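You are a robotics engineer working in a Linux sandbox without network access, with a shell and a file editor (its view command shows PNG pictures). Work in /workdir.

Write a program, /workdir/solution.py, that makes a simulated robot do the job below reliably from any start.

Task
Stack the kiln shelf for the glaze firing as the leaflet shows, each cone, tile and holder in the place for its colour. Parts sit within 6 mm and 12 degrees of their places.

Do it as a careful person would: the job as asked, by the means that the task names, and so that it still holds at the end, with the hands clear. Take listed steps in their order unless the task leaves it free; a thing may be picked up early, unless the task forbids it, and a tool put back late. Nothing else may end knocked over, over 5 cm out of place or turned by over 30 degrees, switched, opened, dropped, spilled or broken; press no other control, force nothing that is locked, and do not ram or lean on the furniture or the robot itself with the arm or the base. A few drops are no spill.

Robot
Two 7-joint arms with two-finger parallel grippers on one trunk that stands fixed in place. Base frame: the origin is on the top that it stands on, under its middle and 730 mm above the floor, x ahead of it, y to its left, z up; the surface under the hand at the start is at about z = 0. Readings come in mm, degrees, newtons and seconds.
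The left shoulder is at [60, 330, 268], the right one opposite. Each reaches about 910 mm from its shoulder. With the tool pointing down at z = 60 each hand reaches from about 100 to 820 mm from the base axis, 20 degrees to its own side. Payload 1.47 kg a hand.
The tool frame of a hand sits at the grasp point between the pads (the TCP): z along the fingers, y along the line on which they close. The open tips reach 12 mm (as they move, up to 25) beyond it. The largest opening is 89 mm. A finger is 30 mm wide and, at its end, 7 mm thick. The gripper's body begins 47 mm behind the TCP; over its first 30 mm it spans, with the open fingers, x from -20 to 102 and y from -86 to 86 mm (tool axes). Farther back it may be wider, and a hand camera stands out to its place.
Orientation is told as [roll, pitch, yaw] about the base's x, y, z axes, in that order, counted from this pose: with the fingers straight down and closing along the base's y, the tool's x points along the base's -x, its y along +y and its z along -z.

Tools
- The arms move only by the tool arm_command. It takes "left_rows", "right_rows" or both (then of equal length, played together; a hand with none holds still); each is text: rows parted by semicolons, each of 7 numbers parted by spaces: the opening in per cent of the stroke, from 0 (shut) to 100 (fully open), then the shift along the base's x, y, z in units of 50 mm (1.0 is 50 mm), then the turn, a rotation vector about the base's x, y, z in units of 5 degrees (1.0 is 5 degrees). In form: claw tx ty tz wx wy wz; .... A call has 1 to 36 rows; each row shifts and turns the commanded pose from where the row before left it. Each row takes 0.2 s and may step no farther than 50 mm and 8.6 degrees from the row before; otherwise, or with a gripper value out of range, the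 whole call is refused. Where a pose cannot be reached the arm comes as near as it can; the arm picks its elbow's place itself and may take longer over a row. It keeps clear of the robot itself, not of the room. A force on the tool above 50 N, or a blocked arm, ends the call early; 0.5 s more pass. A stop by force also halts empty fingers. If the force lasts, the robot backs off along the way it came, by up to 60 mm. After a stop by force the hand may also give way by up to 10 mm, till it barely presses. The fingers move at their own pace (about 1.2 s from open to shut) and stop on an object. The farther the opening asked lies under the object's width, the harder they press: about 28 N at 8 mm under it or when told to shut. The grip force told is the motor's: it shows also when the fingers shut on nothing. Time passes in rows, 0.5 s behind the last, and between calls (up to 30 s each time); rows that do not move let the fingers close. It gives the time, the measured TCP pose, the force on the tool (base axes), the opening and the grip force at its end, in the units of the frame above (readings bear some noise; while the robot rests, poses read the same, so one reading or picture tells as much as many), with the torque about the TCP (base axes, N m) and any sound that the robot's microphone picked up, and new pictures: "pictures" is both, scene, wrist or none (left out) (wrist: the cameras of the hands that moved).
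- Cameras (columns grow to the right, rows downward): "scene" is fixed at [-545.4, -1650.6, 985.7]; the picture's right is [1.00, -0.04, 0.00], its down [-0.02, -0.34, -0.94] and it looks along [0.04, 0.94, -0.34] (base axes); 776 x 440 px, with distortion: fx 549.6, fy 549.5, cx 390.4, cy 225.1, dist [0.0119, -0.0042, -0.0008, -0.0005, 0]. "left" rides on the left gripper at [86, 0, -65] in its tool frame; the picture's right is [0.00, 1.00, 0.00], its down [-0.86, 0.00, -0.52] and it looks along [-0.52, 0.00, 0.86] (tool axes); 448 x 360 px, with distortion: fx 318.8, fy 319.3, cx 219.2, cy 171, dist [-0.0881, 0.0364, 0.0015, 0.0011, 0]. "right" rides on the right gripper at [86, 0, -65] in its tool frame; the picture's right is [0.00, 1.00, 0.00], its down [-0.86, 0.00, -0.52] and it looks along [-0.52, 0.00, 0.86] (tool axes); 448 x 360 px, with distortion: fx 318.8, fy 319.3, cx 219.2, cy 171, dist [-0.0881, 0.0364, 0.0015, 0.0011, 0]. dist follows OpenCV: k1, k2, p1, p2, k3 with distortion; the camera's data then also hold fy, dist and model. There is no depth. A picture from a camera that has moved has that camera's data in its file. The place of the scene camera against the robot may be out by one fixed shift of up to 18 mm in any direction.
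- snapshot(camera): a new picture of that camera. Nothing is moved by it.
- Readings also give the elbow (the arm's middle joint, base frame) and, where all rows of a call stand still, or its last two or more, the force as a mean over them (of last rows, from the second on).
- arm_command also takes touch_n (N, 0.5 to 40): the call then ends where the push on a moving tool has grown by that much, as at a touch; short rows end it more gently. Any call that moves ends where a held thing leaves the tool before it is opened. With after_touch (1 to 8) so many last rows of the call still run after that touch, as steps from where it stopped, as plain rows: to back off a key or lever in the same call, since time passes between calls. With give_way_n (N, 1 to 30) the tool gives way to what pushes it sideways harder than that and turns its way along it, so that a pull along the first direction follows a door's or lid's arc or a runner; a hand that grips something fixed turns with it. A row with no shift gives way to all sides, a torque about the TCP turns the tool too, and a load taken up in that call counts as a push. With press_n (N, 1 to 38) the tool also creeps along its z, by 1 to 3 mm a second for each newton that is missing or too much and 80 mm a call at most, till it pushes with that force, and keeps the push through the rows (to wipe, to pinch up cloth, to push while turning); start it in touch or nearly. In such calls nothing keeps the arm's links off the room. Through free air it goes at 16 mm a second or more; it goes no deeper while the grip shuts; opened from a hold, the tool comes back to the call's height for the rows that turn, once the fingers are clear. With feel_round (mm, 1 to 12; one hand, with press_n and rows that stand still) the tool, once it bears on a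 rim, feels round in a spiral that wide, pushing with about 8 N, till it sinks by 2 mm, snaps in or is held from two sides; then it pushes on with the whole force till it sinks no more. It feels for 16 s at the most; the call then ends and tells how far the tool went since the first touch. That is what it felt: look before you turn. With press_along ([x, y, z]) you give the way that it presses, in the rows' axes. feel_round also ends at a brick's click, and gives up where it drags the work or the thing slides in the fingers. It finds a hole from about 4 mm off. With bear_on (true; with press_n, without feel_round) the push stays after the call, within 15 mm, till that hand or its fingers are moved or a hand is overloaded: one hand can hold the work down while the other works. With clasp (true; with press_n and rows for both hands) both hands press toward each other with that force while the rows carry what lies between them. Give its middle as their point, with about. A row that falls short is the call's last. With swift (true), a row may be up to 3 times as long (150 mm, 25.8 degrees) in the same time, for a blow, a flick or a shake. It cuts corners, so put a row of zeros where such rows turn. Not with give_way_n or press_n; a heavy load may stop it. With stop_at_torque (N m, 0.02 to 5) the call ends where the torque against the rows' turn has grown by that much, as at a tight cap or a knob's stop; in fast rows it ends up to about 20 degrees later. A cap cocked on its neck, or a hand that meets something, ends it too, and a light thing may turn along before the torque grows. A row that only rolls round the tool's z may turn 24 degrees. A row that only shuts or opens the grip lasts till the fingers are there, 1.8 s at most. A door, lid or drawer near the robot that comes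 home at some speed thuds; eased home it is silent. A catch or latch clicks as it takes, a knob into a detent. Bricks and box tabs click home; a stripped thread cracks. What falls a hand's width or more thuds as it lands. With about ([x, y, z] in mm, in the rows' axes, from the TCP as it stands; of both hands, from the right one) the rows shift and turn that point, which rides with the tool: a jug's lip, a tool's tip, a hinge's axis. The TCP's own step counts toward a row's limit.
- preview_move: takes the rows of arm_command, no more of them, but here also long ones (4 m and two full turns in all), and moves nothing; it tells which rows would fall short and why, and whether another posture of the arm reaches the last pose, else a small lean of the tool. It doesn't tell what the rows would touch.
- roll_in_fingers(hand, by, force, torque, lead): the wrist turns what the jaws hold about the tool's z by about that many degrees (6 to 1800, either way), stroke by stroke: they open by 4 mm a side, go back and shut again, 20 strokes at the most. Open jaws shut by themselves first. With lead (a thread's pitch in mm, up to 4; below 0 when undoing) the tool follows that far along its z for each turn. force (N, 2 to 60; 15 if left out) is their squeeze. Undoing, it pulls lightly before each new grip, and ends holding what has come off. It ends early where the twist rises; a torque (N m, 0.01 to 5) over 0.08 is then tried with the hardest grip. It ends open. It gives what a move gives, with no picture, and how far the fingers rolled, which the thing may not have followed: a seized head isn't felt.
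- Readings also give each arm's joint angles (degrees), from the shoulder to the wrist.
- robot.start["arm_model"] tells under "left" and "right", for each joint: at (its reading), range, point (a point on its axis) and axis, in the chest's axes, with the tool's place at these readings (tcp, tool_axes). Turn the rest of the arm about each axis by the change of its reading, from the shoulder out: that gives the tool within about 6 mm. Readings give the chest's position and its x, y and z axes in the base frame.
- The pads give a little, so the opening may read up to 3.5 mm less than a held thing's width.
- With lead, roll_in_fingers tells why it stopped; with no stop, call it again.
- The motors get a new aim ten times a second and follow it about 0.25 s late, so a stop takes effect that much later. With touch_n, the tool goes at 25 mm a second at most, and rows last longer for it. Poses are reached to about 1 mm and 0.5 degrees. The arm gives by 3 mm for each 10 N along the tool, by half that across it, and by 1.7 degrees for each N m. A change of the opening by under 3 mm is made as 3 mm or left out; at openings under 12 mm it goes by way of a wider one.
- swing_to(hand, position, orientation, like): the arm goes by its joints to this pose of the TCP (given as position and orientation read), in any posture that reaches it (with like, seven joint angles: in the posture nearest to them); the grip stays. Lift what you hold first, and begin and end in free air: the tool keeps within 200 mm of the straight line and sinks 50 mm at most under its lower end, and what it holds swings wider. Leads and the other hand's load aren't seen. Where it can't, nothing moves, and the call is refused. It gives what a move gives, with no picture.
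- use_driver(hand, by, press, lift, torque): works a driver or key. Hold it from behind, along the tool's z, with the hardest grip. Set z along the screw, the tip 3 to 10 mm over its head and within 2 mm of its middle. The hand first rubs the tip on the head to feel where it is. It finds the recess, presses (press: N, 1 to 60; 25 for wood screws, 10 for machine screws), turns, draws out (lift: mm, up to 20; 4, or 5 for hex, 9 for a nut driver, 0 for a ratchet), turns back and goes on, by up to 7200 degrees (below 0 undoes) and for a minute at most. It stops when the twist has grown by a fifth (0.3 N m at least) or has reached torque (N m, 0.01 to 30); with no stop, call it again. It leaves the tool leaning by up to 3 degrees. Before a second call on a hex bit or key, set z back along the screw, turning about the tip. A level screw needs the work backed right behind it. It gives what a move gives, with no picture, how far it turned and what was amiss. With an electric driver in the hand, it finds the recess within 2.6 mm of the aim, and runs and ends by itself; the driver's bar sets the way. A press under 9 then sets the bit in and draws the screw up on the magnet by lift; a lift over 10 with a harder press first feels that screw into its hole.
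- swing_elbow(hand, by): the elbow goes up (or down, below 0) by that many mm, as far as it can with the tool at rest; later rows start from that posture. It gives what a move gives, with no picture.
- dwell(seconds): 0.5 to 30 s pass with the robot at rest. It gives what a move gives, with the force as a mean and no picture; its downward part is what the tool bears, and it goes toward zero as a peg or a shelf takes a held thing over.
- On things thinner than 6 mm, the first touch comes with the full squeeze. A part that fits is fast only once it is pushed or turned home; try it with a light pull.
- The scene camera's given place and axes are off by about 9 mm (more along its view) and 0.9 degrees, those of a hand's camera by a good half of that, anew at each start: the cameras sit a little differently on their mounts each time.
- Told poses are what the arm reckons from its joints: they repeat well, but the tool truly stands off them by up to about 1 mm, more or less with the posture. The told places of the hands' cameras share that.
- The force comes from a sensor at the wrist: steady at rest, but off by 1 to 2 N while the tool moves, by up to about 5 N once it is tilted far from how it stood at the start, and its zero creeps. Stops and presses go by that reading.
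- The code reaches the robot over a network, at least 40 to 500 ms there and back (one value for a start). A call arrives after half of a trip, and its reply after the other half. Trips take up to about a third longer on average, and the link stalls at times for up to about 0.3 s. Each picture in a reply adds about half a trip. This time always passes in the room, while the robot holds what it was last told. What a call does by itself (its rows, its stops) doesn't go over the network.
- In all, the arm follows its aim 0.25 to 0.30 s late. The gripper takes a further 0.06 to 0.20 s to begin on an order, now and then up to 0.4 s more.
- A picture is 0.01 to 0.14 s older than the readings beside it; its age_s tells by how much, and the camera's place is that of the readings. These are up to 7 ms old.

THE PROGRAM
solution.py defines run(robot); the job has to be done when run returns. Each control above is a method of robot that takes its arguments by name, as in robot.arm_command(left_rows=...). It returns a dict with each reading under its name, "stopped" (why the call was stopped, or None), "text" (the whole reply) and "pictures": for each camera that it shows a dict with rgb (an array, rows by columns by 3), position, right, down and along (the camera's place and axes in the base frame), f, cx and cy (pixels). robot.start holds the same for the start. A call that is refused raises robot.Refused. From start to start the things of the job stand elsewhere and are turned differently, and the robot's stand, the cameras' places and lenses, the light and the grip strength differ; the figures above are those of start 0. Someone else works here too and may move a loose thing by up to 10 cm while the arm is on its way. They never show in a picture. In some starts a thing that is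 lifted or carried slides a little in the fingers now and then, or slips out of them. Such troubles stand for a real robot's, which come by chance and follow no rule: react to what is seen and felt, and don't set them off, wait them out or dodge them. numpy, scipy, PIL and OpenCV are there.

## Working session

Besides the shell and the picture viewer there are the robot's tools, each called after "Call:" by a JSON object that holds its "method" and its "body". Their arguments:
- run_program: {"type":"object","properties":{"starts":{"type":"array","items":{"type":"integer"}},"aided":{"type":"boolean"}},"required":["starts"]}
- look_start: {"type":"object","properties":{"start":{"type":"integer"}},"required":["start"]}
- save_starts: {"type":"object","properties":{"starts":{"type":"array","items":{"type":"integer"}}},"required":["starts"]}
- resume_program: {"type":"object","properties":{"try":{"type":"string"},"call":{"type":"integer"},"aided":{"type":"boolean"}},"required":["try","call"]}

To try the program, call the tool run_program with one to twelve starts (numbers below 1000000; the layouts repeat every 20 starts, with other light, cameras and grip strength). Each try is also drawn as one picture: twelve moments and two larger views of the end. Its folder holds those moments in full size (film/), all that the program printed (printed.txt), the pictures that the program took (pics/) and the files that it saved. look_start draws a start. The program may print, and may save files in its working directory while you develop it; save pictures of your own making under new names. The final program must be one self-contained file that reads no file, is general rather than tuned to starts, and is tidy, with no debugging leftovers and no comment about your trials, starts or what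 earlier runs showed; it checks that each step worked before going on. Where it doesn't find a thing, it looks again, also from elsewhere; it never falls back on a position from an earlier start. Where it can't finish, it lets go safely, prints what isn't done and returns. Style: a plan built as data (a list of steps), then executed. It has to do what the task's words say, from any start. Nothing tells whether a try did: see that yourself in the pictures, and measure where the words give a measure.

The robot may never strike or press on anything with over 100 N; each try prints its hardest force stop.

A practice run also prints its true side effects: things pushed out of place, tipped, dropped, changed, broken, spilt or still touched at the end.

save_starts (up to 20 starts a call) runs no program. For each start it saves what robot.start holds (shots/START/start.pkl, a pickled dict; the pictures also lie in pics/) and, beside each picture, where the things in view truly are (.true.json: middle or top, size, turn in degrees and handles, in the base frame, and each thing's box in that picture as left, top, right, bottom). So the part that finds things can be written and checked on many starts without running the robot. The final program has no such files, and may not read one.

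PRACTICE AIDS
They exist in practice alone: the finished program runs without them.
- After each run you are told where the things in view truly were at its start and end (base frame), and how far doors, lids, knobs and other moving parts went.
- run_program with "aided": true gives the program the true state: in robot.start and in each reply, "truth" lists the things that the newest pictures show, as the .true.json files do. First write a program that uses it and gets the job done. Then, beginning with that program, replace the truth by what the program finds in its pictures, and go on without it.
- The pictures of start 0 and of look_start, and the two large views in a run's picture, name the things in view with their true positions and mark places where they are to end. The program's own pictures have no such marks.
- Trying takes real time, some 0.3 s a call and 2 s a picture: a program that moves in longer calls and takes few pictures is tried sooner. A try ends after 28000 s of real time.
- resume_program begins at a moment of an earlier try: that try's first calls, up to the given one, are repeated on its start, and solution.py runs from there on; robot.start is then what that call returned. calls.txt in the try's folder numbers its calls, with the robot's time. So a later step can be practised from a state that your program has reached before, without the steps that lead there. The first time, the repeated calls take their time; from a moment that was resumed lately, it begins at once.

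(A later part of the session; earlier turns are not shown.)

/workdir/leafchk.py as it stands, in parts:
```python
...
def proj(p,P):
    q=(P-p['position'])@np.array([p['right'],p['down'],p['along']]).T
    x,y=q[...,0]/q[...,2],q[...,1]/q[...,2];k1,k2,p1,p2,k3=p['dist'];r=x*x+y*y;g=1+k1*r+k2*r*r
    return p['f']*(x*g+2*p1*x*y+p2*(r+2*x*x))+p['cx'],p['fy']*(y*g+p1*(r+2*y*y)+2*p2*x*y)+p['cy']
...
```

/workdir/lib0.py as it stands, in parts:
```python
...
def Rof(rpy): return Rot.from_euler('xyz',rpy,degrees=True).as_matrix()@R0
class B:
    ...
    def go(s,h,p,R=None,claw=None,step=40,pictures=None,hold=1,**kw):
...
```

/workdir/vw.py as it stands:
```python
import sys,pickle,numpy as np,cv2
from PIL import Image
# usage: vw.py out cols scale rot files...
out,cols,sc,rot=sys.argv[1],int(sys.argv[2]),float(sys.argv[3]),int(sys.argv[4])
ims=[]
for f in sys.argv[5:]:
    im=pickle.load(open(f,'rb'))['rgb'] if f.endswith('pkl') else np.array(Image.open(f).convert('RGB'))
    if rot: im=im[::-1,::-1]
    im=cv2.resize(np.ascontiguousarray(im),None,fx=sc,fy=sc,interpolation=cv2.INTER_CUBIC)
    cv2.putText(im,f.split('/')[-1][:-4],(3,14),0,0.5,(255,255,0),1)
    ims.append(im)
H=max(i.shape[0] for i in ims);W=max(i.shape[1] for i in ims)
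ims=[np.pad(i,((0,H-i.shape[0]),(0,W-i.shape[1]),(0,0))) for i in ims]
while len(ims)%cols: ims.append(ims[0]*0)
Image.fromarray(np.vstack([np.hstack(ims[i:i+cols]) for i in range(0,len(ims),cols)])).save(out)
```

```bash
cd /workdir; R=runs/005_start247; grep -E "^(left|right|STOP)" $R/printed.txt | cut -c1-150 | awk 'NR%3==0'; python3 vw.py pics/m.png 3 1.4 1 $R/HB0.pkl $R/HG0.pkl $R/HB1.pkl $R/T0.pkl $R/C0.pkl $R/C1.pkl $R/SE1.pkl $R/P0.pkl $R/B0.pkl;  python3 vw.py pics/m2.png 3 1 1 $R/G[0-4].pkl $R/C2.pkl
```

```text
left [371.6  25.  227.1] -> [371.7, 24.4, 226.7] [0.1, 25.0, 0.1] [153.0, -26.6, -105.3, 104.9, -6.8, 84.8, -128.5] [-1.6, -1.1, -0.9] 88.9
left [335.7  -4.9 224.9] -> [336.5, -4.8, 225.0] [0.3, 9.8, 60.1] [100.1, -13.6, -50.9, 127.7, -1.5, 57.9, -69.5] [-0.4, -0.5, 0.1] 88.9
left [316.   25.  184.7] -> [316.3, 25.8, 184.8] [0.3, 29.9, -179.9] [63.3, -19.3, -3.5, 149.8, -42.4, 41.4, 90.4] [0.1, 1.1, -0.3] 88.9
left [ 400 -100  220] -> [399.1, -100.1, 220.6] [-0.1, -0.3, 0.0] [76.6, 16.7, -28.2, 99.2, 8.3, 65.9, -133.9] [0.0, 0.0, -0.3] 88.9
left [ 400 -140  200] -> [399.9, -139.7, 200.5] [0.1, 0.2, 0.1] [64.8, 23.1, -13.1, 91.8, 5.7, 66.0, -129.4] [-0.1, 0.0, -0.6] 88.9
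left [ 306.7 -125.4  107.4] -> [306.3, -125.1, 107.2] [0.1, -15.3, -59.9] [60.5, 10.7, 1.2, 131.0, -2.1, 23.0, -176.5] [-0.3, 0.7, 0.4] 88.9
left [ 218.9 -120.    96.1] -> [218.5, -120.2, 95.3] [0.0, -24.9, 0.0] [78.3, 11.3, 0.3, 129.4, -39.0, 41.0, -71.2] [0.0, 1.2, 0.4] 88.9
left [300 100 250] -> [299.7, 99.9, 250.5] [-0.1, -0.1, 0.2] [55.3, -28.5, -9.9, 139.6, -5.0, 68.4, -131.4] [-0.6, -0.4, 0.0] 88.9
left [361.3 205.  146.3] -> [361.2, 205.3, 145.9] [0.2, -0.1, 60.1] [30.0, -21.6, -7.4, 152.5, -3.8, 49.2, -94.4] [-0.4, 0.0, -0.1] 88.9
left [400 250 300] -> [399.9, 250.6, 299.9] [-0.3, 0.1, -0.1] [33.3, -26.6, -16.5, 129.3, -7.3, 76.4, -159.9] [0.0, -0.3, -0.4] 88.9
right [ 380 -100  280] -> [380.7, -99.7, 280.2] [0.0, 0.0, -90.0] [60.4, -17.4, -21.8, 124.8, -6.8, 71.5, -48.3] [0.5, 0.1, 0.5] 88.9
right [ 380 -100  280] -> [379.7, -100.0, 279.5] [0.0, 0.0, -179.9] [48.8, -16.6, -11.6, 125.1, -3.4, 71.2, 38.7] [0.3, 0.2, 0.5] 13.6
```

View /workdir/pics/m.png

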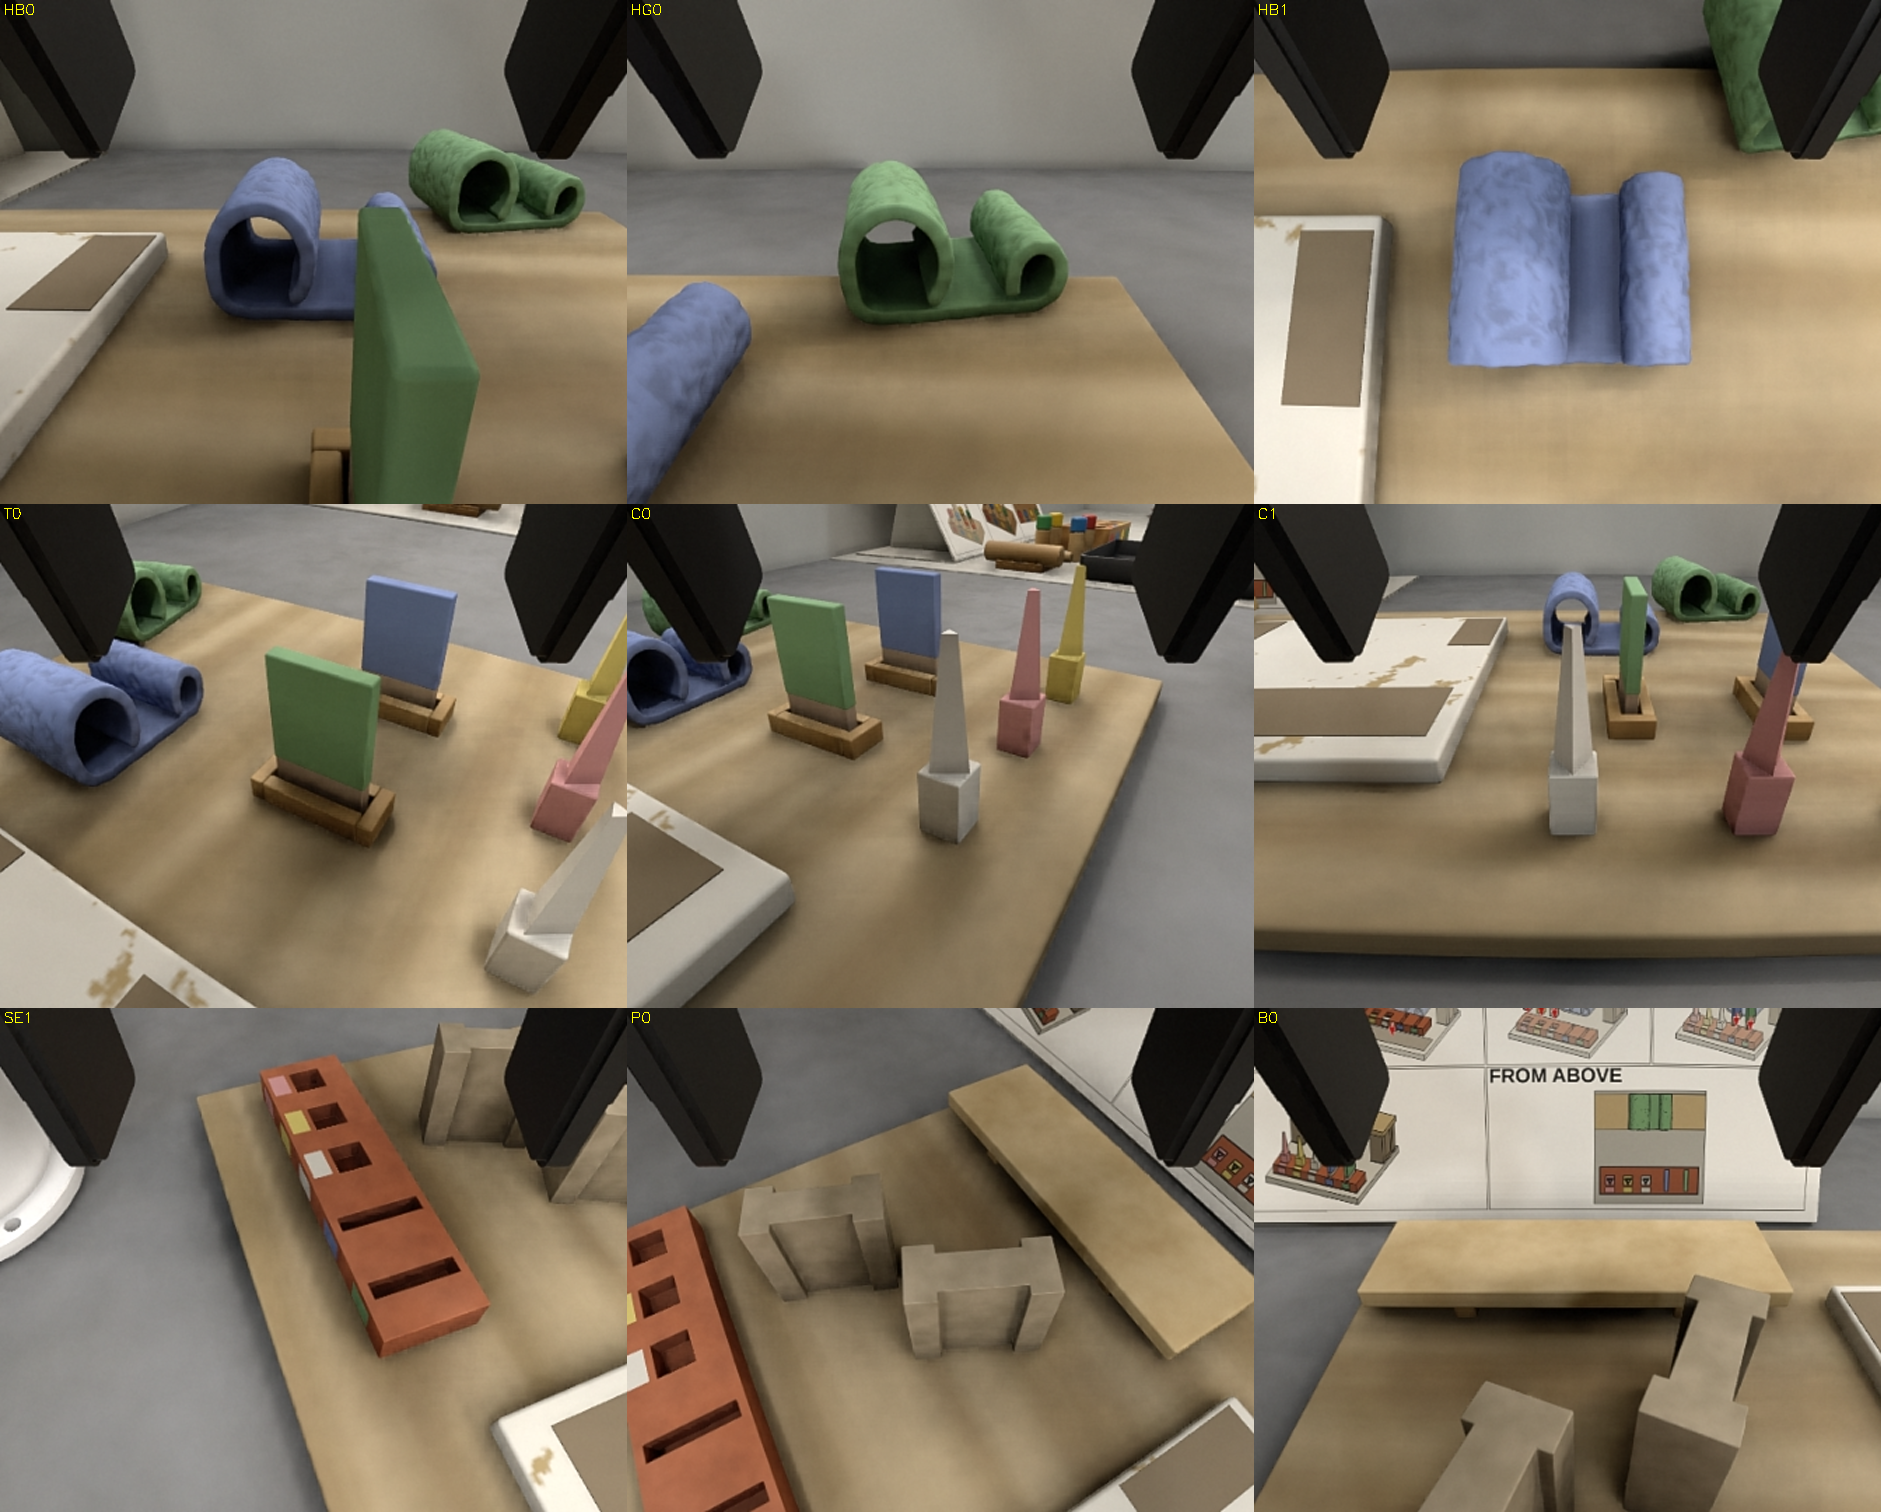

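View /workdir/pics/m2.png

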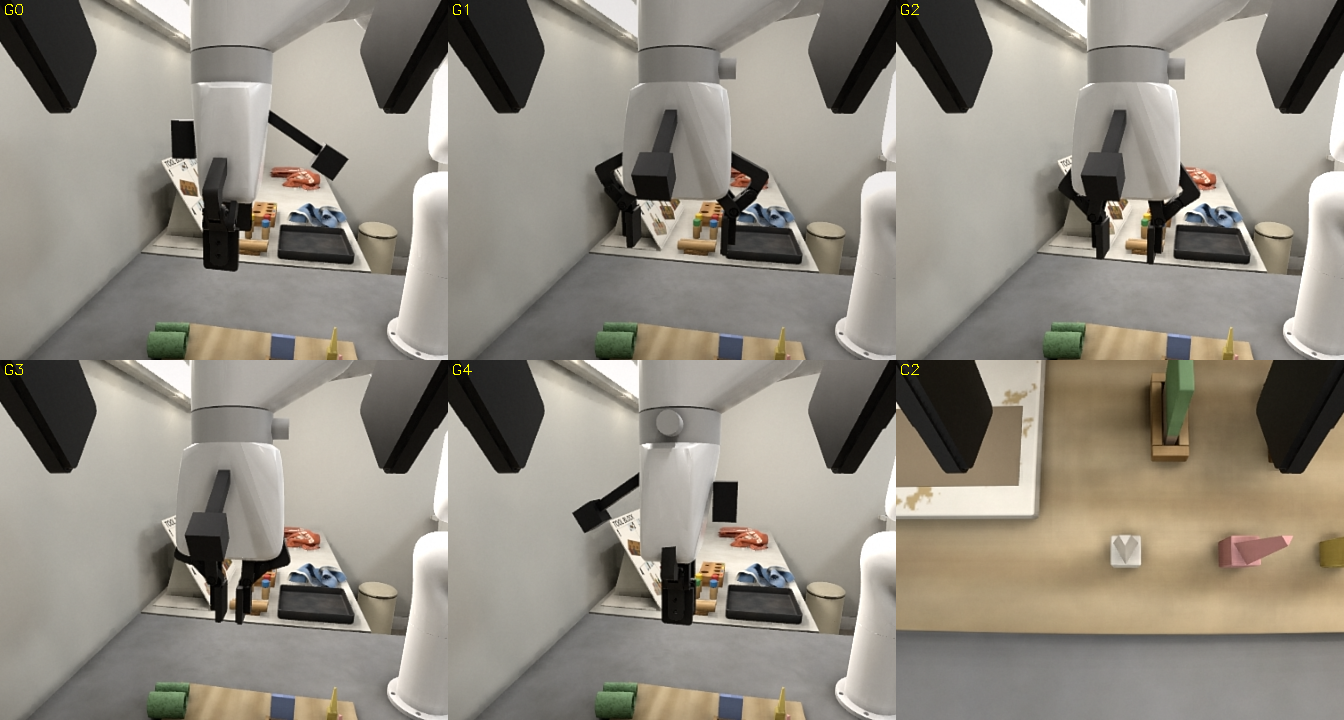

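```bash
mkdir -p /workdir/src; cd /workdir; cat > src/a_geom.py <<'E'
import itertools
from dataclasses import dataclass, field

import cv2
import numpy as np
from scipy.spatial import ConvexHull
from scipy.spatial.transform import Rotation

# ---------------------------------------------------------------- poses (4 x 4 matrices, mm and degrees)

X, Y, Z = np.eye(3)
FINGERS_DOWN = np.diag([-1.0, 1.0, -1.0])


def turn(axis, degrees):
    return Rotation.from_rotvec(np.asarray(axis, float) * degrees, degrees=True).as_matrix()


def turn_vector(rotation):
    return Rotation.from_matrix(rotation).as_rotvec(degrees=True)


def pose(position=(0, 0, 0), rotation=None):
    out = np.eye(4)
    out[:3, 3] = position
    if rotation is not None:
        out[:3, :3] = rotation
    return out


def upright(x, y, z, yaw=0.0):
    return pose((x, y, z), turn(Z, yaw))


def twist(six):
    return pose(six[:3], turn(six[3:6], 1.0))


def inverse(frame):
    return pose(-frame[:3, :3].T @ frame[:3, 3], frame[:3, :3].T)


def apply(frame, points):
    return np.asarray(points, float) @ frame[:3, :3].T + frame[:3, 3]


def shifted(frame, by):
    return pose(by) @ frame


def yaw_of(frame):
    return np.degrees(np.arctan2(frame[1, 0] - frame[0, 1], frame[0, 0] + frame[1, 1]))


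def tilt_of(frame):
    return np.degrees(np.arccos(np.clip(frame[2, 2], -1, 1)))


def angle_between(first, second):
    return np.linalg.norm(turn_vector(first[:3, :3] @ second[:3, :3].T))


def distance(first, second):
    return np.linalg.norm(first[:3, 3] - second[:3, 3])


def wrap(degrees, period=360.0):
    return (degrees + period / 2) % period - period / 2


def unit(vectors):
    return vectors / np.maximum(np.linalg.norm(vectors, axis=-1, keepdims=True), 1e-9)


def tool_axes(yaw, pitch=0.0, roll=0.0):
    return Rotation.from_euler("xyz", [roll, pitch, yaw], degrees=True).as_matrix() @ FINGERS_DOWN


# ---------------------------------------------------------------- shapes


class Solid:
    """A convex body, given by its corners."""

    def __init__(self, corners):
        self.corners = np.asarray(corners, float)
        planes = np.unique(ConvexHull(self.corners).equations.round(5), axis=0)
        self.normals, self.offsets = planes[:, :3], planes[:, 3]

    def gap(self, points):
        return (points @ self.normals.T + self.offsets).max(axis=1)

    def hides(self, points, eye, grow):
        start = points @ self.normals.T + self.offsets - grow
        slope = (eye - points) @ self.normals.T
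        cross = -start / np.where(np.abs(slope) < 1e-9, 1e-9, slope)
        enter = np.where(slope < 0, cross, 0.0).max(axis=1).clip(0)
        leave = np.where(slope >= 0, cross, 1.0).min(axis=1).clip(None, 1)
        return enter < leave


def block(xs, ys, zs):
    return Solid(list(itertools.product(xs, ys, zs)))


def rectangle(x, y, long, wide):
    return np.array([(x - long / 2, y - wide / 2), (x + long / 2, y - wide / 2),
                     (x + long / 2, y + wide / 2), (x - long / 2, y + wide / 2)])


def at_height(outline, z):
    return np.column_stack([outline, np.full(len(outline), float(z))])


class Shape:
    """Convex solids and points along the edges that a camera can see of them."""

    def __init__(self, spacing):
        self.spacing = spacing
        self.solids = []
        self.points, self.tangents, self.faces = np.zeros((0, 3)), np.zeros((0, 3)), np.zeros((0, 2, 3))
        self.rounded = np.zeros(0, bool)

    def edge(self, start, end, face, other_face, rounded=False):
        count = max(1, round(np.linalg.norm(end - start) / self.spacing))
        along = (np.arange(count)[:, None] + 0.5) / count
        self.points = np.vstack([self.points, start + along * (end - start)])
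        self.tangents = np.vstack([self.tangents, np.tile(unit(end - start), (count, 1))])
        self.faces = np.vstack([self.faces, np.tile([face, other_face], (count, 1, 1))])
        self.rounded = np.append(self.rounded, [rounded] * count)

    def mark(self, outline, face=Z):
        for start, end in zip(outline, np.roll(outline, -1, axis=0)):
            self.edge(start, end, face, face)

    def prism(self, foot, head, rounded=False, with_foot=True):
        """The edges of the body between two outlines that run anticlockwise as seen from the head."""
        axis = unit(head.mean(axis=0) - foot.mean(axis=0))
        sides = unit(np.cross(np.roll(foot, -1, axis=0) - foot, head - foot))
        for k, side in enumerate(sides):
            after = (k + 1) % len(foot)
            self.edge(head[k], head[after], side, axis)
            self.edge(foot[k], head[k], side, sides[k - 1], rounded)
            if with_foot:
                self.edge(foot[k], foot[after], side, -axis)

    def box(self, long, wide, low, high):
        outline = rectangle(0, 0, long, wide)
        self.prism(at_height(outline, low), at_height(outline, high))
        self.solids.append(block((-long / 2, long / 2), (-wide / 2, wide / 2), (low, high)))

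    @property
    def corners(self):
        return np.vstack([solid.corners for solid in self.solids])

    def visible(self, eye):
        facing = np.einsum("nij,nj->ni", self.faces, unit(eye - self.points))
        shown = np.where(self.rounded, facing[:, 0] * facing[:, 1] < 0, facing.max(axis=1) > 0.08)
        for solid in self.solids:
            shown[shown] = ~solid.hides(self.points[shown], eye, -0.4)
        return shown, facing.min(axis=1) < 0.02
E
cat > dev0.py <<'E'
exec(open('/workdir/src/a_geom.py').read())
import pickle,glob
from PIL import Image
from scipy.optimize import least_squares
class V:
    def __init__(s,f,gamma=1.0):
        p=pickle.load(open(f,'rb')) if isinstance(f,str) else f
        s.p=p; s.name=f if isinstance(f,str) else ''
        A=np.array([p['right'],p['down'],p['along']]).T; u,_,vt=np.linalg.svd(A)
        s.told=pose(p['position'],u@vt); s.T=s.told
        s.rgb=p['rgb']; s.setg(gamma)
    def setg(s,g):
        im=(s.rgb.astype('f4')/255)**g*255
        M=np.array([[.33,.34,.33],[1,-1,0],[.5,.5,-1]],'f4')
        s.im=cv2.GaussianBlur(im@M.T,(0,0),0.6)
    def proj(s,P,T=None):
        p=s.p;q=apply(inverse(s.T if T is None else T),P);z=np.maximum(q[...,2],1)
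        x,y=q[...,0]/z,q[...,1]/z;k1,k2,p1,p2,k3=p['dist'];r=np.minimum(x*x+y*y,2);g=1+k1*r+k2*r*r
        return np.stack([p['f']*(x*g+2*p1*x*y+p2*(r+2*x*x))+p['cx'],p['fy']*(y*g+p1*(r+2*y*y)+2*p2*x*y)+p['cy']],-1)
    def ray(s,uv):
        p=s.p;K=np.array([[p['f'],0,p['cx']],[0,p['fy'],p['cy']],[0,0,1]])
        n=cv2.undistortPoints(np.array(uv,float).reshape(-1,1,2),K,np.array(p['dist'])).reshape(-1,2)
        return np.c_[n,np.ones(len(n))]@s.T[:3,:3].T
    def hit(s,uv,z,ax=2):
        d=s.ray(uv);c=s.T[:3,3];return c+d*((z-c[ax])/d[:,ax])[:,None]
    def rect(s,o,ex,ey,w,h,k):
        a,b=np.meshgrid(np.arange(int(w*k))/k-w/2,np.arange(int(h*k))/k-h/2)
        uv=s.proj(np.array(o)+a[...,None]*np.array(ex)+b[...,None]*np.array(ey)).astype('f4')
        return cv2.remap(s.rgb,uv[...,0],uv[...,1],cv2.INTER_CUBIC)
    def match(s,P,Tn,r):
        uv=s.proj(P);t=unit(s.proj(P+Tn*.5)-uv);n=np.c_[-t[:,1],t[:,0]]
        o=np.arange(-r-1,r+1.01,.5)
        g=uv[:,None,None]+o[None,:,None,None]*n[:,None,None]+np.array([-1.5,0,1.5])[None,None,:,None]*t[:,None,None]
        g=g.reshape(len(P),-1,2).astype('f4')
        pr=cv2.remap(s.im,g[...,0],g[...,1],cv2.INTER_CUBIC).reshape(len(P),len(o),3,3).mean(2)
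        d=np.linalg.norm(pr[:,2:]-pr[:,:-2],axis=2);o=o[1:-1]
        pk=(d[:,1:-1]>=d[:,2:])&(d[:,1:-1]>d[:,:-2])
        sc=pk*d[:,1:-1]*np.exp(-.5*(o[1:-1]/(r*.7))**2)
        k=sc.argmax(1)+1;i=np.arange(len(P));a,b,c=d[i,k-1],d[i,k],d[i,k+1]
        off=o[k]+.25*(a-c)/np.minimum(a-2*b+c,-1e-6)
        dark=cv2.dilate((s.rgb.max(2)<38).astype('u1'),np.ones((9,9),'u1'))
        ins=(uv[:,0]>r+3)&(uv[:,0]<444-r)&(uv[:,1]>r+3)&(uv[:,1]<356-r)
        ui=np.clip(uv.round().astype(int),0,[447,359])
        ok=ins&(sc.max(1)>2)&~((dark[ui[:,1],ui[:,0]]>0)&(ui[:,1]>215))
        return uv+off[:,None]*n,n,ok,np.sign(pr[i,k+2,0]-pr[i,k,0])
def grid(im,w,h,k,step=10):
    im=im.copy();o=im.copy()
    for x in range(-int(w/2/step)*step,int(w/2)+1,step):
        X_=int(round((x+w/2)*k));cv2.line(o,(X_,0),(X_,im.shape[0]),(0,255,255),1);cv2.putText(im,str(x),(X_+1,10),0,.35,(255,255,0),1)
    for y in range(-int(h/2/step)*step,int(h/2)+1,step):
        Y_=int(round((y+h/2)*k));cv2.line(o,(0,Y_),(im.shape[1],Y_),(0,255,255),1);cv2.putText(im,str(y),(1,Y_-2),0,.35,(255,255,0),1)
    return cv2.addWeighted(im,.75,o,.25,0)
E
cat > cal0.py <<'E'
from dev0 import *
vs=[V(f'runs/005_start247/S{k}.pkl') for k in range(10)]
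# shelf frame: x ahead, y left; origin at the top's middle
def marks(g):
    return [rectangle(g[0],0,g[1],g[2]),rectangle(g[3],g[4],g[5],g[6]),rectangle(g[3],-g[4],g[5],g[6])]
def pts(g):
    P=[];T=[]
    for m in marks(g):
        m=at_height(m,0)
        for a,b,n in zip(m,np.roll(m,-1,0),(8,12,8,12)):
            t=np.linspace(.12,.88,n)[:,None];P.append(a+t*(b-a));T.append(np.tile(unit(b-a),(n,1)))
    return np.vstack(P),np.vstack(T)
for gamma in (1,2.2):
  for v in vs: v.setg(gamma)
  x=np.r_[np.zeros(6),353,25,24,0,-55,47,172,62,80,58,26,0.]
  def res(x,M):
    out=[];P,_=pts(x[10:]);P=apply(upright(*x[6:10]),P)
    for v,(e,n,ok,sg) in zip(vs,M): out.append((((v.proj(P,v.told@twist(x))-e)*n).sum(1)+sg*x[17])[ok])
    return np.concatenate(out)
  for r in (14,10,6,4,3,2,2):
    P,T=pts(x[10:]);F=upright(*x[6:10]);M=[]
    for v in vs: v.T=v.told@twist(x);M.append(v.match(apply(F,P),T@F[:3,:3].T,r))
    fr=list(range(8))+[9] if r>4 else [i for i in range(18) if i!=6 ]
    def f(y): z=x.copy();z[fr]=y;return res(z,M)
    s=least_squares(f,x[fr],loss='cauchy',f_scale=r/4);x[fr]=s.x
  print(gamma,x.round(2),np.std(s.fun),len(s.fun))
  if gamma==1: np.save('cal247.npy',x)
  P,T=pts(x[10:])
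  for v,m in zip(vs,M):
    def f(y): return ((((v.proj(apply(upright(x[6]+y[0],x[7]+y[1],x[8]+y[2],x[9]+y[3]),P))-m[0])*m[1]).sum(1)+m[3]*x[17])[m[2]])
    s=least_squares(f,np.zeros(4),loss='cauchy',f_scale=.5)
    if gamma==1: print('   ',s.x.round(2),np.std(s.fun).round(2),m[2].sum())
E
python3 cal0.py
```

```text
1 [-9.6000e-01  8.4000e-01  1.0580e+01  1.1000e-01  5.9000e-01 -4.0000e-01
  3.5098e+02  2.4450e+01  2.3770e+01  1.4000e-01 -5.3740e+01  4.8150e+01
  1.7327e+02  6.1360e+01  8.0160e+01  5.9210e+01  2.7410e+01 -6.0000e-01] 0.2555297477726126 1200
    [-0.04 -0.08  0.23  0.07] 0.18 120
    [0.09 0.09 0.45 0.02] 0.15 120
    [-0.03  0.16 -0.07  0.03] 0.18 120
    [ 0.26  0.08 -0.24 -0.01] 0.24 120
    [-0.02 -0.05 -0.51 -0.02] 0.19 120
    [-0.07 -0.08 -0.   -0.03] 0.14 120
    [-0.12 -0.09 -0.14 -0.03] 0.26 120
    [ 0.02  0.19 -0.03  0.04] 0.14 120
    [ 0.15  0.07 -0.17 -0.04] 0.23 120
    [-0.07 -0.21  0.17  0.08] 0.15 120
2.2 [-1.0800e+00  8.7000e-01  1.0840e+01  1.1000e-01  6.1000e-01 -4.3000e-01
  3.5099e+02  2.4450e+01  2.3750e+01  1.8000e-01 -5.3690e+01  4.8120e+01
  1.7313e+02  6.1320e+01  8.0080e+01  5.9180e+01  2.7420e+01 -5.2000e-01] 0.2550121800473716 1200
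```

```bash
cd /workdir; cat > rect0.py <<'E'
from dev0 import *
x=np.load('cal247.npy')
def L(n):
    v=V(f'runs/005_start247/{n}.pkl');v.T=v.told@twist(x);return v
a=grid(L('S7').rect((352.4,24.5,24),Y,X,220,220,4),220,220,4)
b=grid(L('SE0').rect((252.5,242.5,30),Y,X,190,70,4.63),190,70,4.63,10)
c=grid(L('SE1').rect((252.5,242.5,30),Y,X,190,70,4.63),190,70,4.63,10)
R=turn(Z,-115)
d=grid(L('P1').rect((372.5,201.5,67),R@Y,-R@X,88,23,10),88,23,10,5)
d=grid(L('P1').rect((372.5,201.5,67),R@Y,-R@X,88,36,10),88,36,10,5)
W=880
col=np.vstack([np.pad(i,((0,0),(0,W-i.shape[1]),(0,0))) for i in (b,c,d)])
H=max(col.shape[0],a.shape[0])
Image.fromarray(np.hstack([np.pad(i,((0,H-i.shape[0]),(0,0),(0,0))) for i in (a,col)])).save('pics/m.png')
# ends
h1=grid(L('HB0').rect((397.5,-136.5,32),-Y,-Z,88,56,10),88,56,10,5)
R=turn(Z,9)
h2=grid(L('HG0').rect(np.array((508.5,-226.5,32))-R@X*30,-R@Y,-Z,88,56,10),88,56,10,5)
c1=grid(L('C1').rect((238-7.5-.5,-120.5,42),-Y,-Z,30,70,8),30,70,8,5)
c2=grid(L('C0').rect((237.5,-120.5+7.5,42),X,-Z,30,70,8),30,70,8,5)
t1=grid(L('T0').rect((317.5,-145.5+3,42),X,-Z,60,70,8),60,70,8,5)
c3=grid(L('C2').rect((237.5,-120.5,34),Y,X,30,35,16),30,35,16,5)
t2=grid(L('T1').rect((317.5,-145.5,20),Y,X,40,70,8),40,70,8,5)
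Image.fromarray(np.vstack([np.hstack([h1,h2]),np.hstack([c1,c2,t1,c3,t2])])).save('pics/m2.png')
E
python3 rect0.py
```

```text
(no output)
```

View /workdir/pics/m.png

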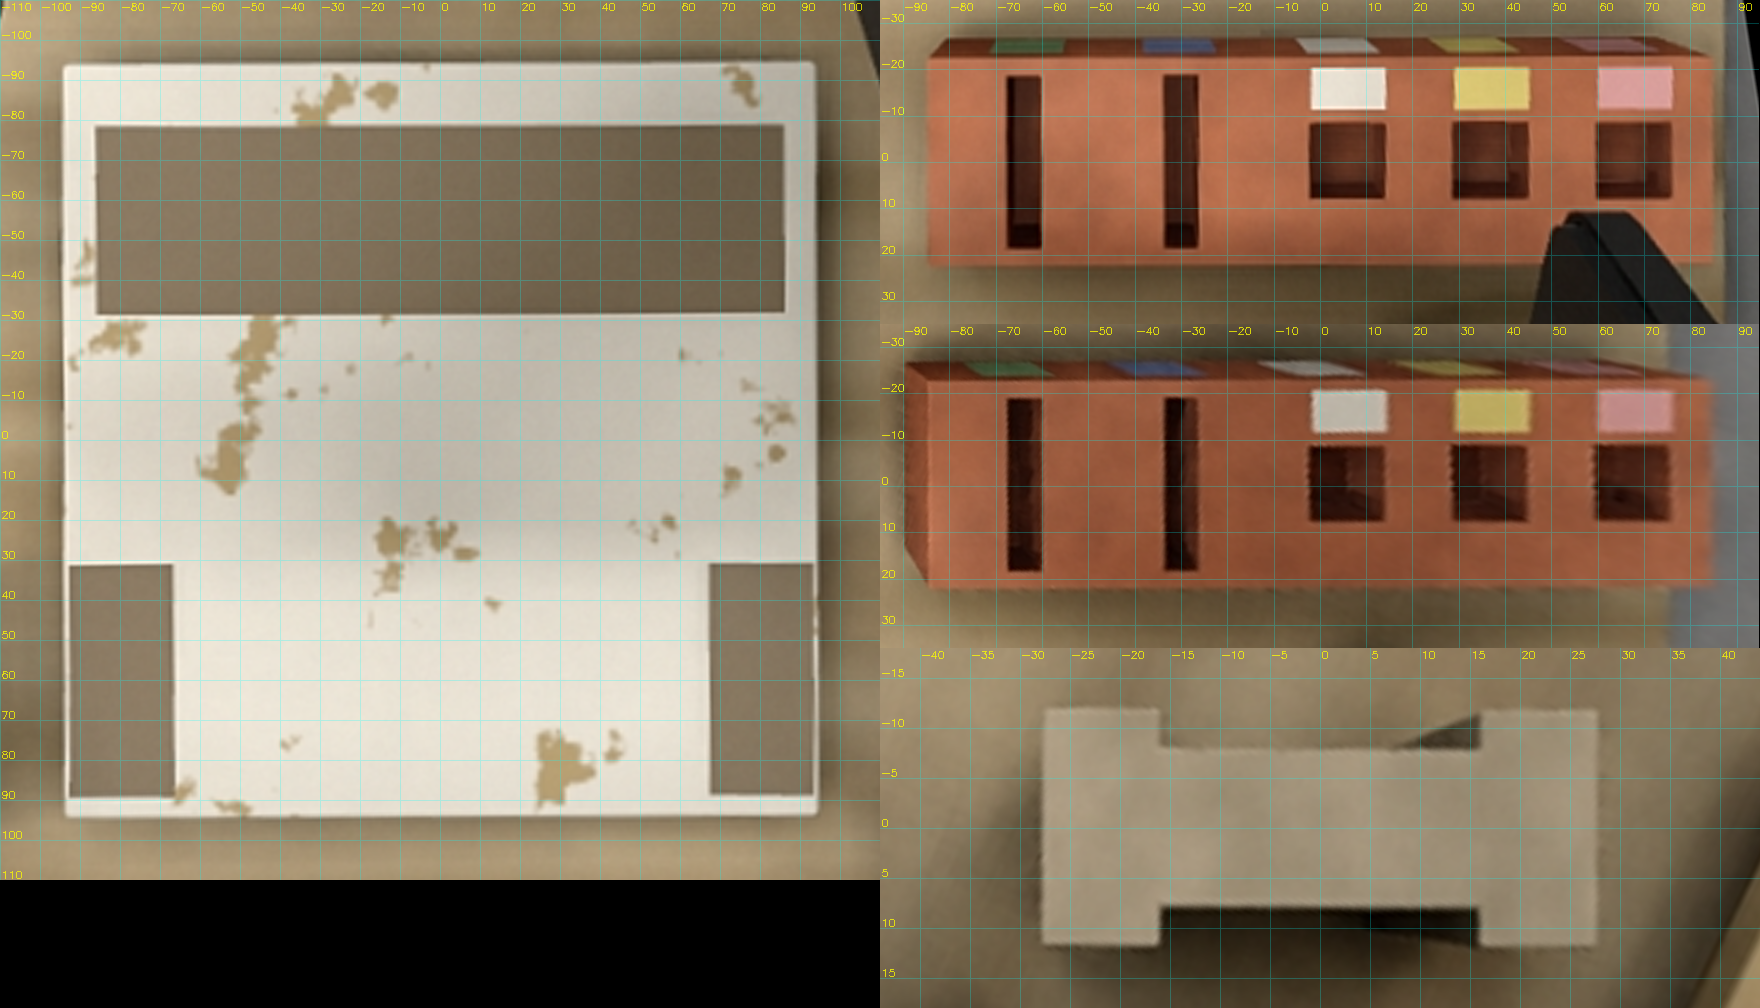

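View /workdir/pics/m2.png

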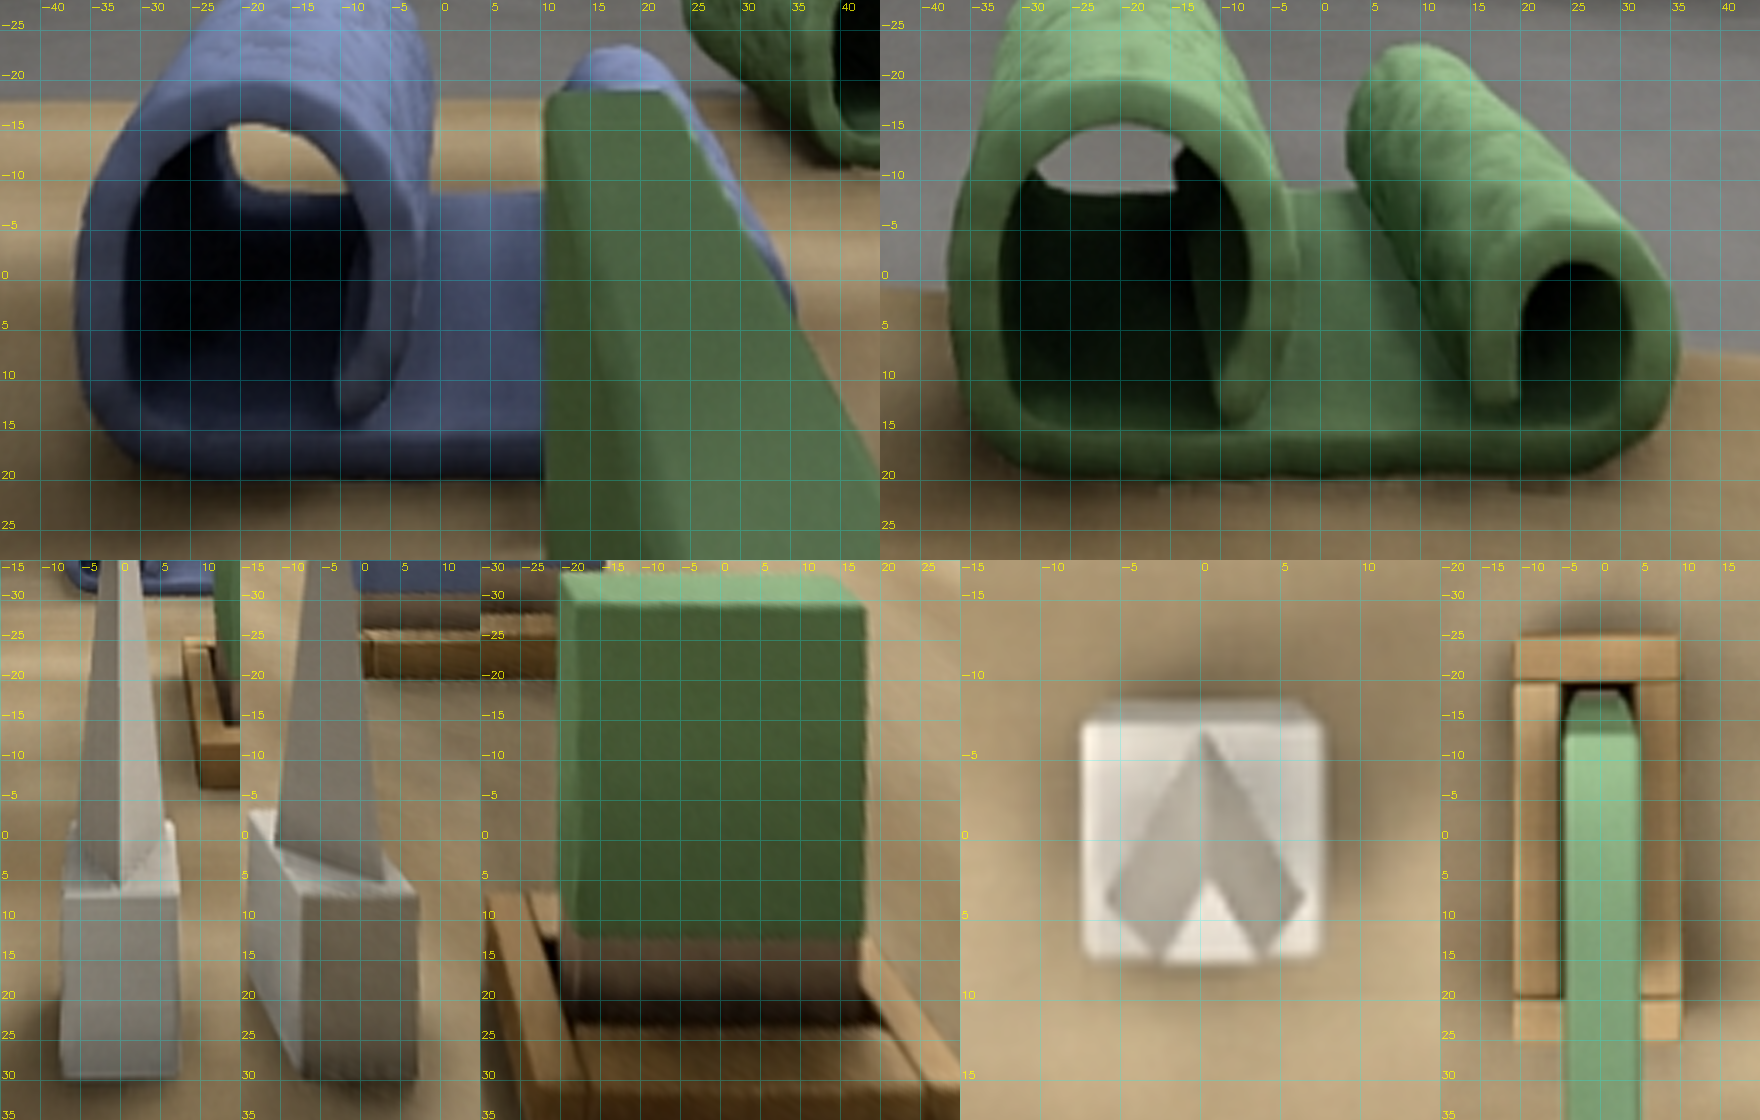

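```bash
cd /workdir; cat lib0.py > solution.py; cat >> solution.py <<'E'
def run(robot):
    b=B(robot); h='right'
    b.go('left',[350,400,300])
    b.go(h,[298,25,120],Rof([0,0,-90]),claw=0,hold=3)
    def st(d,n=1,hold=1,**kw):
        p0=b.pose(h)[0]
        rows=[[b.claw[h],*(np.array(d)/n/50),0,0,0]]*n+[[b.claw[h],0,0,0,0,0,0]]*hold
        b.last=robot.arm_command(right_rows=';'.join(' '.join('%.5f'%v for v in r) for r in rows),**kw)
        print(d,n,hold,(b.pose(h)[0]-p0).round(1),b.last[h+'_position'],b.last[h+'_orientation'],b.last[h+'_contact_force'],b.last['stopped'],b.last['time_s'])
    st([0,0,0]);st([0,0,0],hold=6)
    for d in ([.3,0,0],[.3,0,0],[.3,0,0],[.3,0,0],[-.3,0,0],[-.3,0,0],[-.3,0,0],[-1,0,0],[1,0,0],[0,.5,0],[0,.5,0],[0,.5,0],[0,-.5,0],[0,-.5,0],[0,-.5,0],[0,0,-1],[0,0,-3],[0,0,-3],[0,0,-3],[0,0,10],[0,0,-10],[0,0,-20],[0,0,-25]): st(d)
    st([0,0,-15],15,0,touch_n=2); print(b.last['text'])
    st([0,0,0]);st([0,0,0]);st([0,0,5]);
    st([0,0,-12],30,0,touch_n=2);st([0,0,0]);st([0,0,5]);
    st([0,0,-12],3,0,touch_n=2);st([0,0,0]);st([0,0,8]);
    b.go(h,[298,25,200])
    for c in (100,80,60,40,25,12,0):
        b.claw[h]=c; b.last=robot.arm_command(right_rows=f'{c} 0 0 0 0 0 0',pictures='wrist'); print(c,b.last['right_gripper_width'],b.last['right_grasp_force'],b.last['time_s'],list(b.last['pictures']))
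        if h in b.last['pictures']: pickle.dump(dict(b.last['pictures'][h],w=b.last['right_gripper_width']),open(f'F{c}.pkl','wb'))
E
```

```text
(no output)
```

Call:
{"method": "run_program", "body": {"starts": [247]}}

```text
start 247: the program ran to its end; ended at 67 s after 45 calls; force stops 0; side effects: none; picture: runs/006_start247/film.png
truly, at the start (base frame, mm): kiln prop middle [373.0, 202.0, 40.0], turned -115.0 degrees; kiln prop middle [331.0, 261.0, 40.0], turned 68.0 degrees; narrow kiln bat middle [463.0, 240.0, 27.0], turned -90.0 degrees; test setter middle [253.0, 243.0, 21.0], turned -90.0 degrees; white witness cone middle [238.0, -120.0, 45.0], turned -90.0 degrees; pale blue glaze tile middle [318.0, -215.0, 42.0], turned -90.0 degrees; unfired blue phone holder middle [428.0, -136.0, 32.0], turned -90.0 degrees; pale green glaze tile middle [318.0, -145.0, 42.0], turned -90.0 degrees; unfired green phone holder middle [509.0, -226.0, 32.0], turned -81.0 degrees; glaze load leaflet middle [628.0, 295.0, 133.0], turned -90.0 degrees; marked kiln shelf middle [353.0, 25.0, 18.0], turned -90.0 degrees; kiln load ware board middle [353.0, 25.0, 11.0], turned -90.0 degrees
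truly, at the end (base frame, mm): kiln prop middle [373.0, 202.0, 40.0], turned -115.0 degrees; kiln prop middle [331.0, 261.0, 40.0], turned 68.0 degrees; narrow kiln bat middle [463.0, 240.0, 27.0], turned -90.0 degrees; test setter middle [253.0, 243.0, 21.0], turned -90.0 degrees; pink witness cone middle [238.0, -180.0, 45.0], turned -90.0 degrees; yellow witness cone middle [238.0, -240.0, 45.0], turned -90.0 degrees; white witness cone middle [238.0, -120.0, 45.0], turned -90.0 degrees; pale blue glaze tile middle [318.0, -215.0, 42.0], turned -90.0 degrees; unfired blue phone holder middle [428.0, -136.0, 32.0], turned -90.0 degrees; pale green glaze tile middle [318.0, -145.0, 42.0], turned -90.0 degrees; unfired green phone holder middle [509.0, -226.0, 32.0], turned -81.0 degrees; marked kiln shelf middle [353.0, 25.0, 18.0], turned -90.0 degrees; kiln load ware board middle [353.0, 25.0, 11.0], turned -90.0 degrees; glaze load leaflet middle [628.0, 295.0, 133.0], turned -90.0 degrees
2] [-0.1, -0.3, -89.8] [0.3, 0.2, 0.1] None 35.1
[0, 0, -25] 1 1 [ -0.4  -0.4 -25.4] [298.5, 24.3, 64.8] [0.0, -0.2, -89.8] [0.2, 0.1, 0.3] None 36.2
[0, 0, -15] 15 0 [  0.1   0.3 -15.4] [298.6, 24.6, 49.4] [0.0, -0.1, -89.8] [0.2, 0.2, 0.4] None 40.0
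time_s: 40.0
left_position: [350.2, 399.9, 299.5]
left_orientation: [0.0, 0.0, 0.0]
left_contact_force: [-0.3, -0.4, -0.2]
left_torque: [0.06, -0.03, 0.0]
left_gripper_width: 88.9
left_grasp_force: 0.1
left_joint angles: [32.6, -44.6, -32.5, 135.7, -22.3, 84.6, -169.6]
left_elbow: [-71.7, 448.0, 508.1]
right_position: [298.6, 24.6, 49.4]
right_orientation: [0.0, -0.1, -89.8]
right_contact_force: [0.2, 0.2, 0.4]
right_torque: [-0.04, 0.03, 0.0]
right_gripper_width: 0.0
right_grasp_force: 18.6
right_joint angles: [55.8, 10.6, 0.2, 137.6, -0.2, 32.0, -33.9]
right_elbow: [118.9, -243.0, 546.0]
right joints allow a turn about the tool's z of: [250.0, -150.0]
chest position: [0.0, -0.1, 267.9]
chest axes: [[1.0, 0.0, 0.0], [0.0, 1.0, 0.0], [0.0, 0.0, 1.0]]
[0, 0, 0] 1 1 [0.1 0.  0.2] [298.7, 24.6, 49.6] [0.0, -0.1, -89.8] [0.1, 0.2, 0.5] None 41.2
[0, 0, 0] 1 1 [-0.1  0.   0. ] [298.6, 24.6, 49.6] [0.0, -0.1, -89.8] [0.3, 0.2, 0.3] None 42.4
[0, 0, 5] 1 1 [0.  0.  5.3] [298.6, 24.6, 54.9] [0.0, -0.1, -89.8] [0.1, 0.0, 0.2] None 43.6
[0, 0, -12] 30 0 [ 0.1  0.  -6.5] [298.7, 24.6, 48.4] [0.0, -0.1, -89.8] [0.3, 0.2, 0.3] stopped in row 18 (right hand): the force on the tool changed by as much as was asked; the commanded pose now lies on the row's line, as far along as the tool got 48.0
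[0, 0, 0] 1 1 [0.  0.1 0. ] [298.7, 24.7, 48.4] [0.0, -0.1, -89.8] [0.1, 0.4, 0.3] None 49.1
[0, 0, 5] 1 1 [ 0.  -0.2  5. ] [298.7, 24.5, 53.4] [0.0, -0.1, -89.8] [0.2, 0.4, 0.5] None 50.3
[0, 0, -12] 3 0 [ 0.1  0.1 -5. ] [298.8, 24.6, 48.4] [0.0, -0.1, -89.8] [0.4, 0.2, 0.5] stopped in row 3 (right hand): the force on the tool changed by as much as was asked; the commanded pose now lies on the row's line, as far along as the tool got 51.7
[0, 0, 0] 1 1 [0.1 0.1 0. ] [298.9, 24.7, 48.4] [0.0, -0.1, -89.8] [0.4, 0.1, 0.5] None 52.8
[0, 0, 8] 1 1 [-0.4 -0.6  7.9] [298.5, 24.1, 56.3] [0.0, -0.1, -89.8] [0.3, 0.3, 0.4] None 54.0
right [298  25 200] -> [297.7, 25.3, 200.6] [0.0, -0.1, -89.8] [54.3, -6.1, 1.9, 128.4, 0.1, 57.7, -34.1] [0.0, 0.0, 0.5] 0.0
100 88.9 0.1 57.9 ['right']
80 70.8 0.1 59.4 ['right']
60 52.8 0.1 61.1 ['right']
40 36.1 0.0 62.5 ['right']
25 22.0 0.0 64.0 ['right']
12 10.8 0.1 65.5 ['right']
0 0.0 20.0 67.0 ['right']
```

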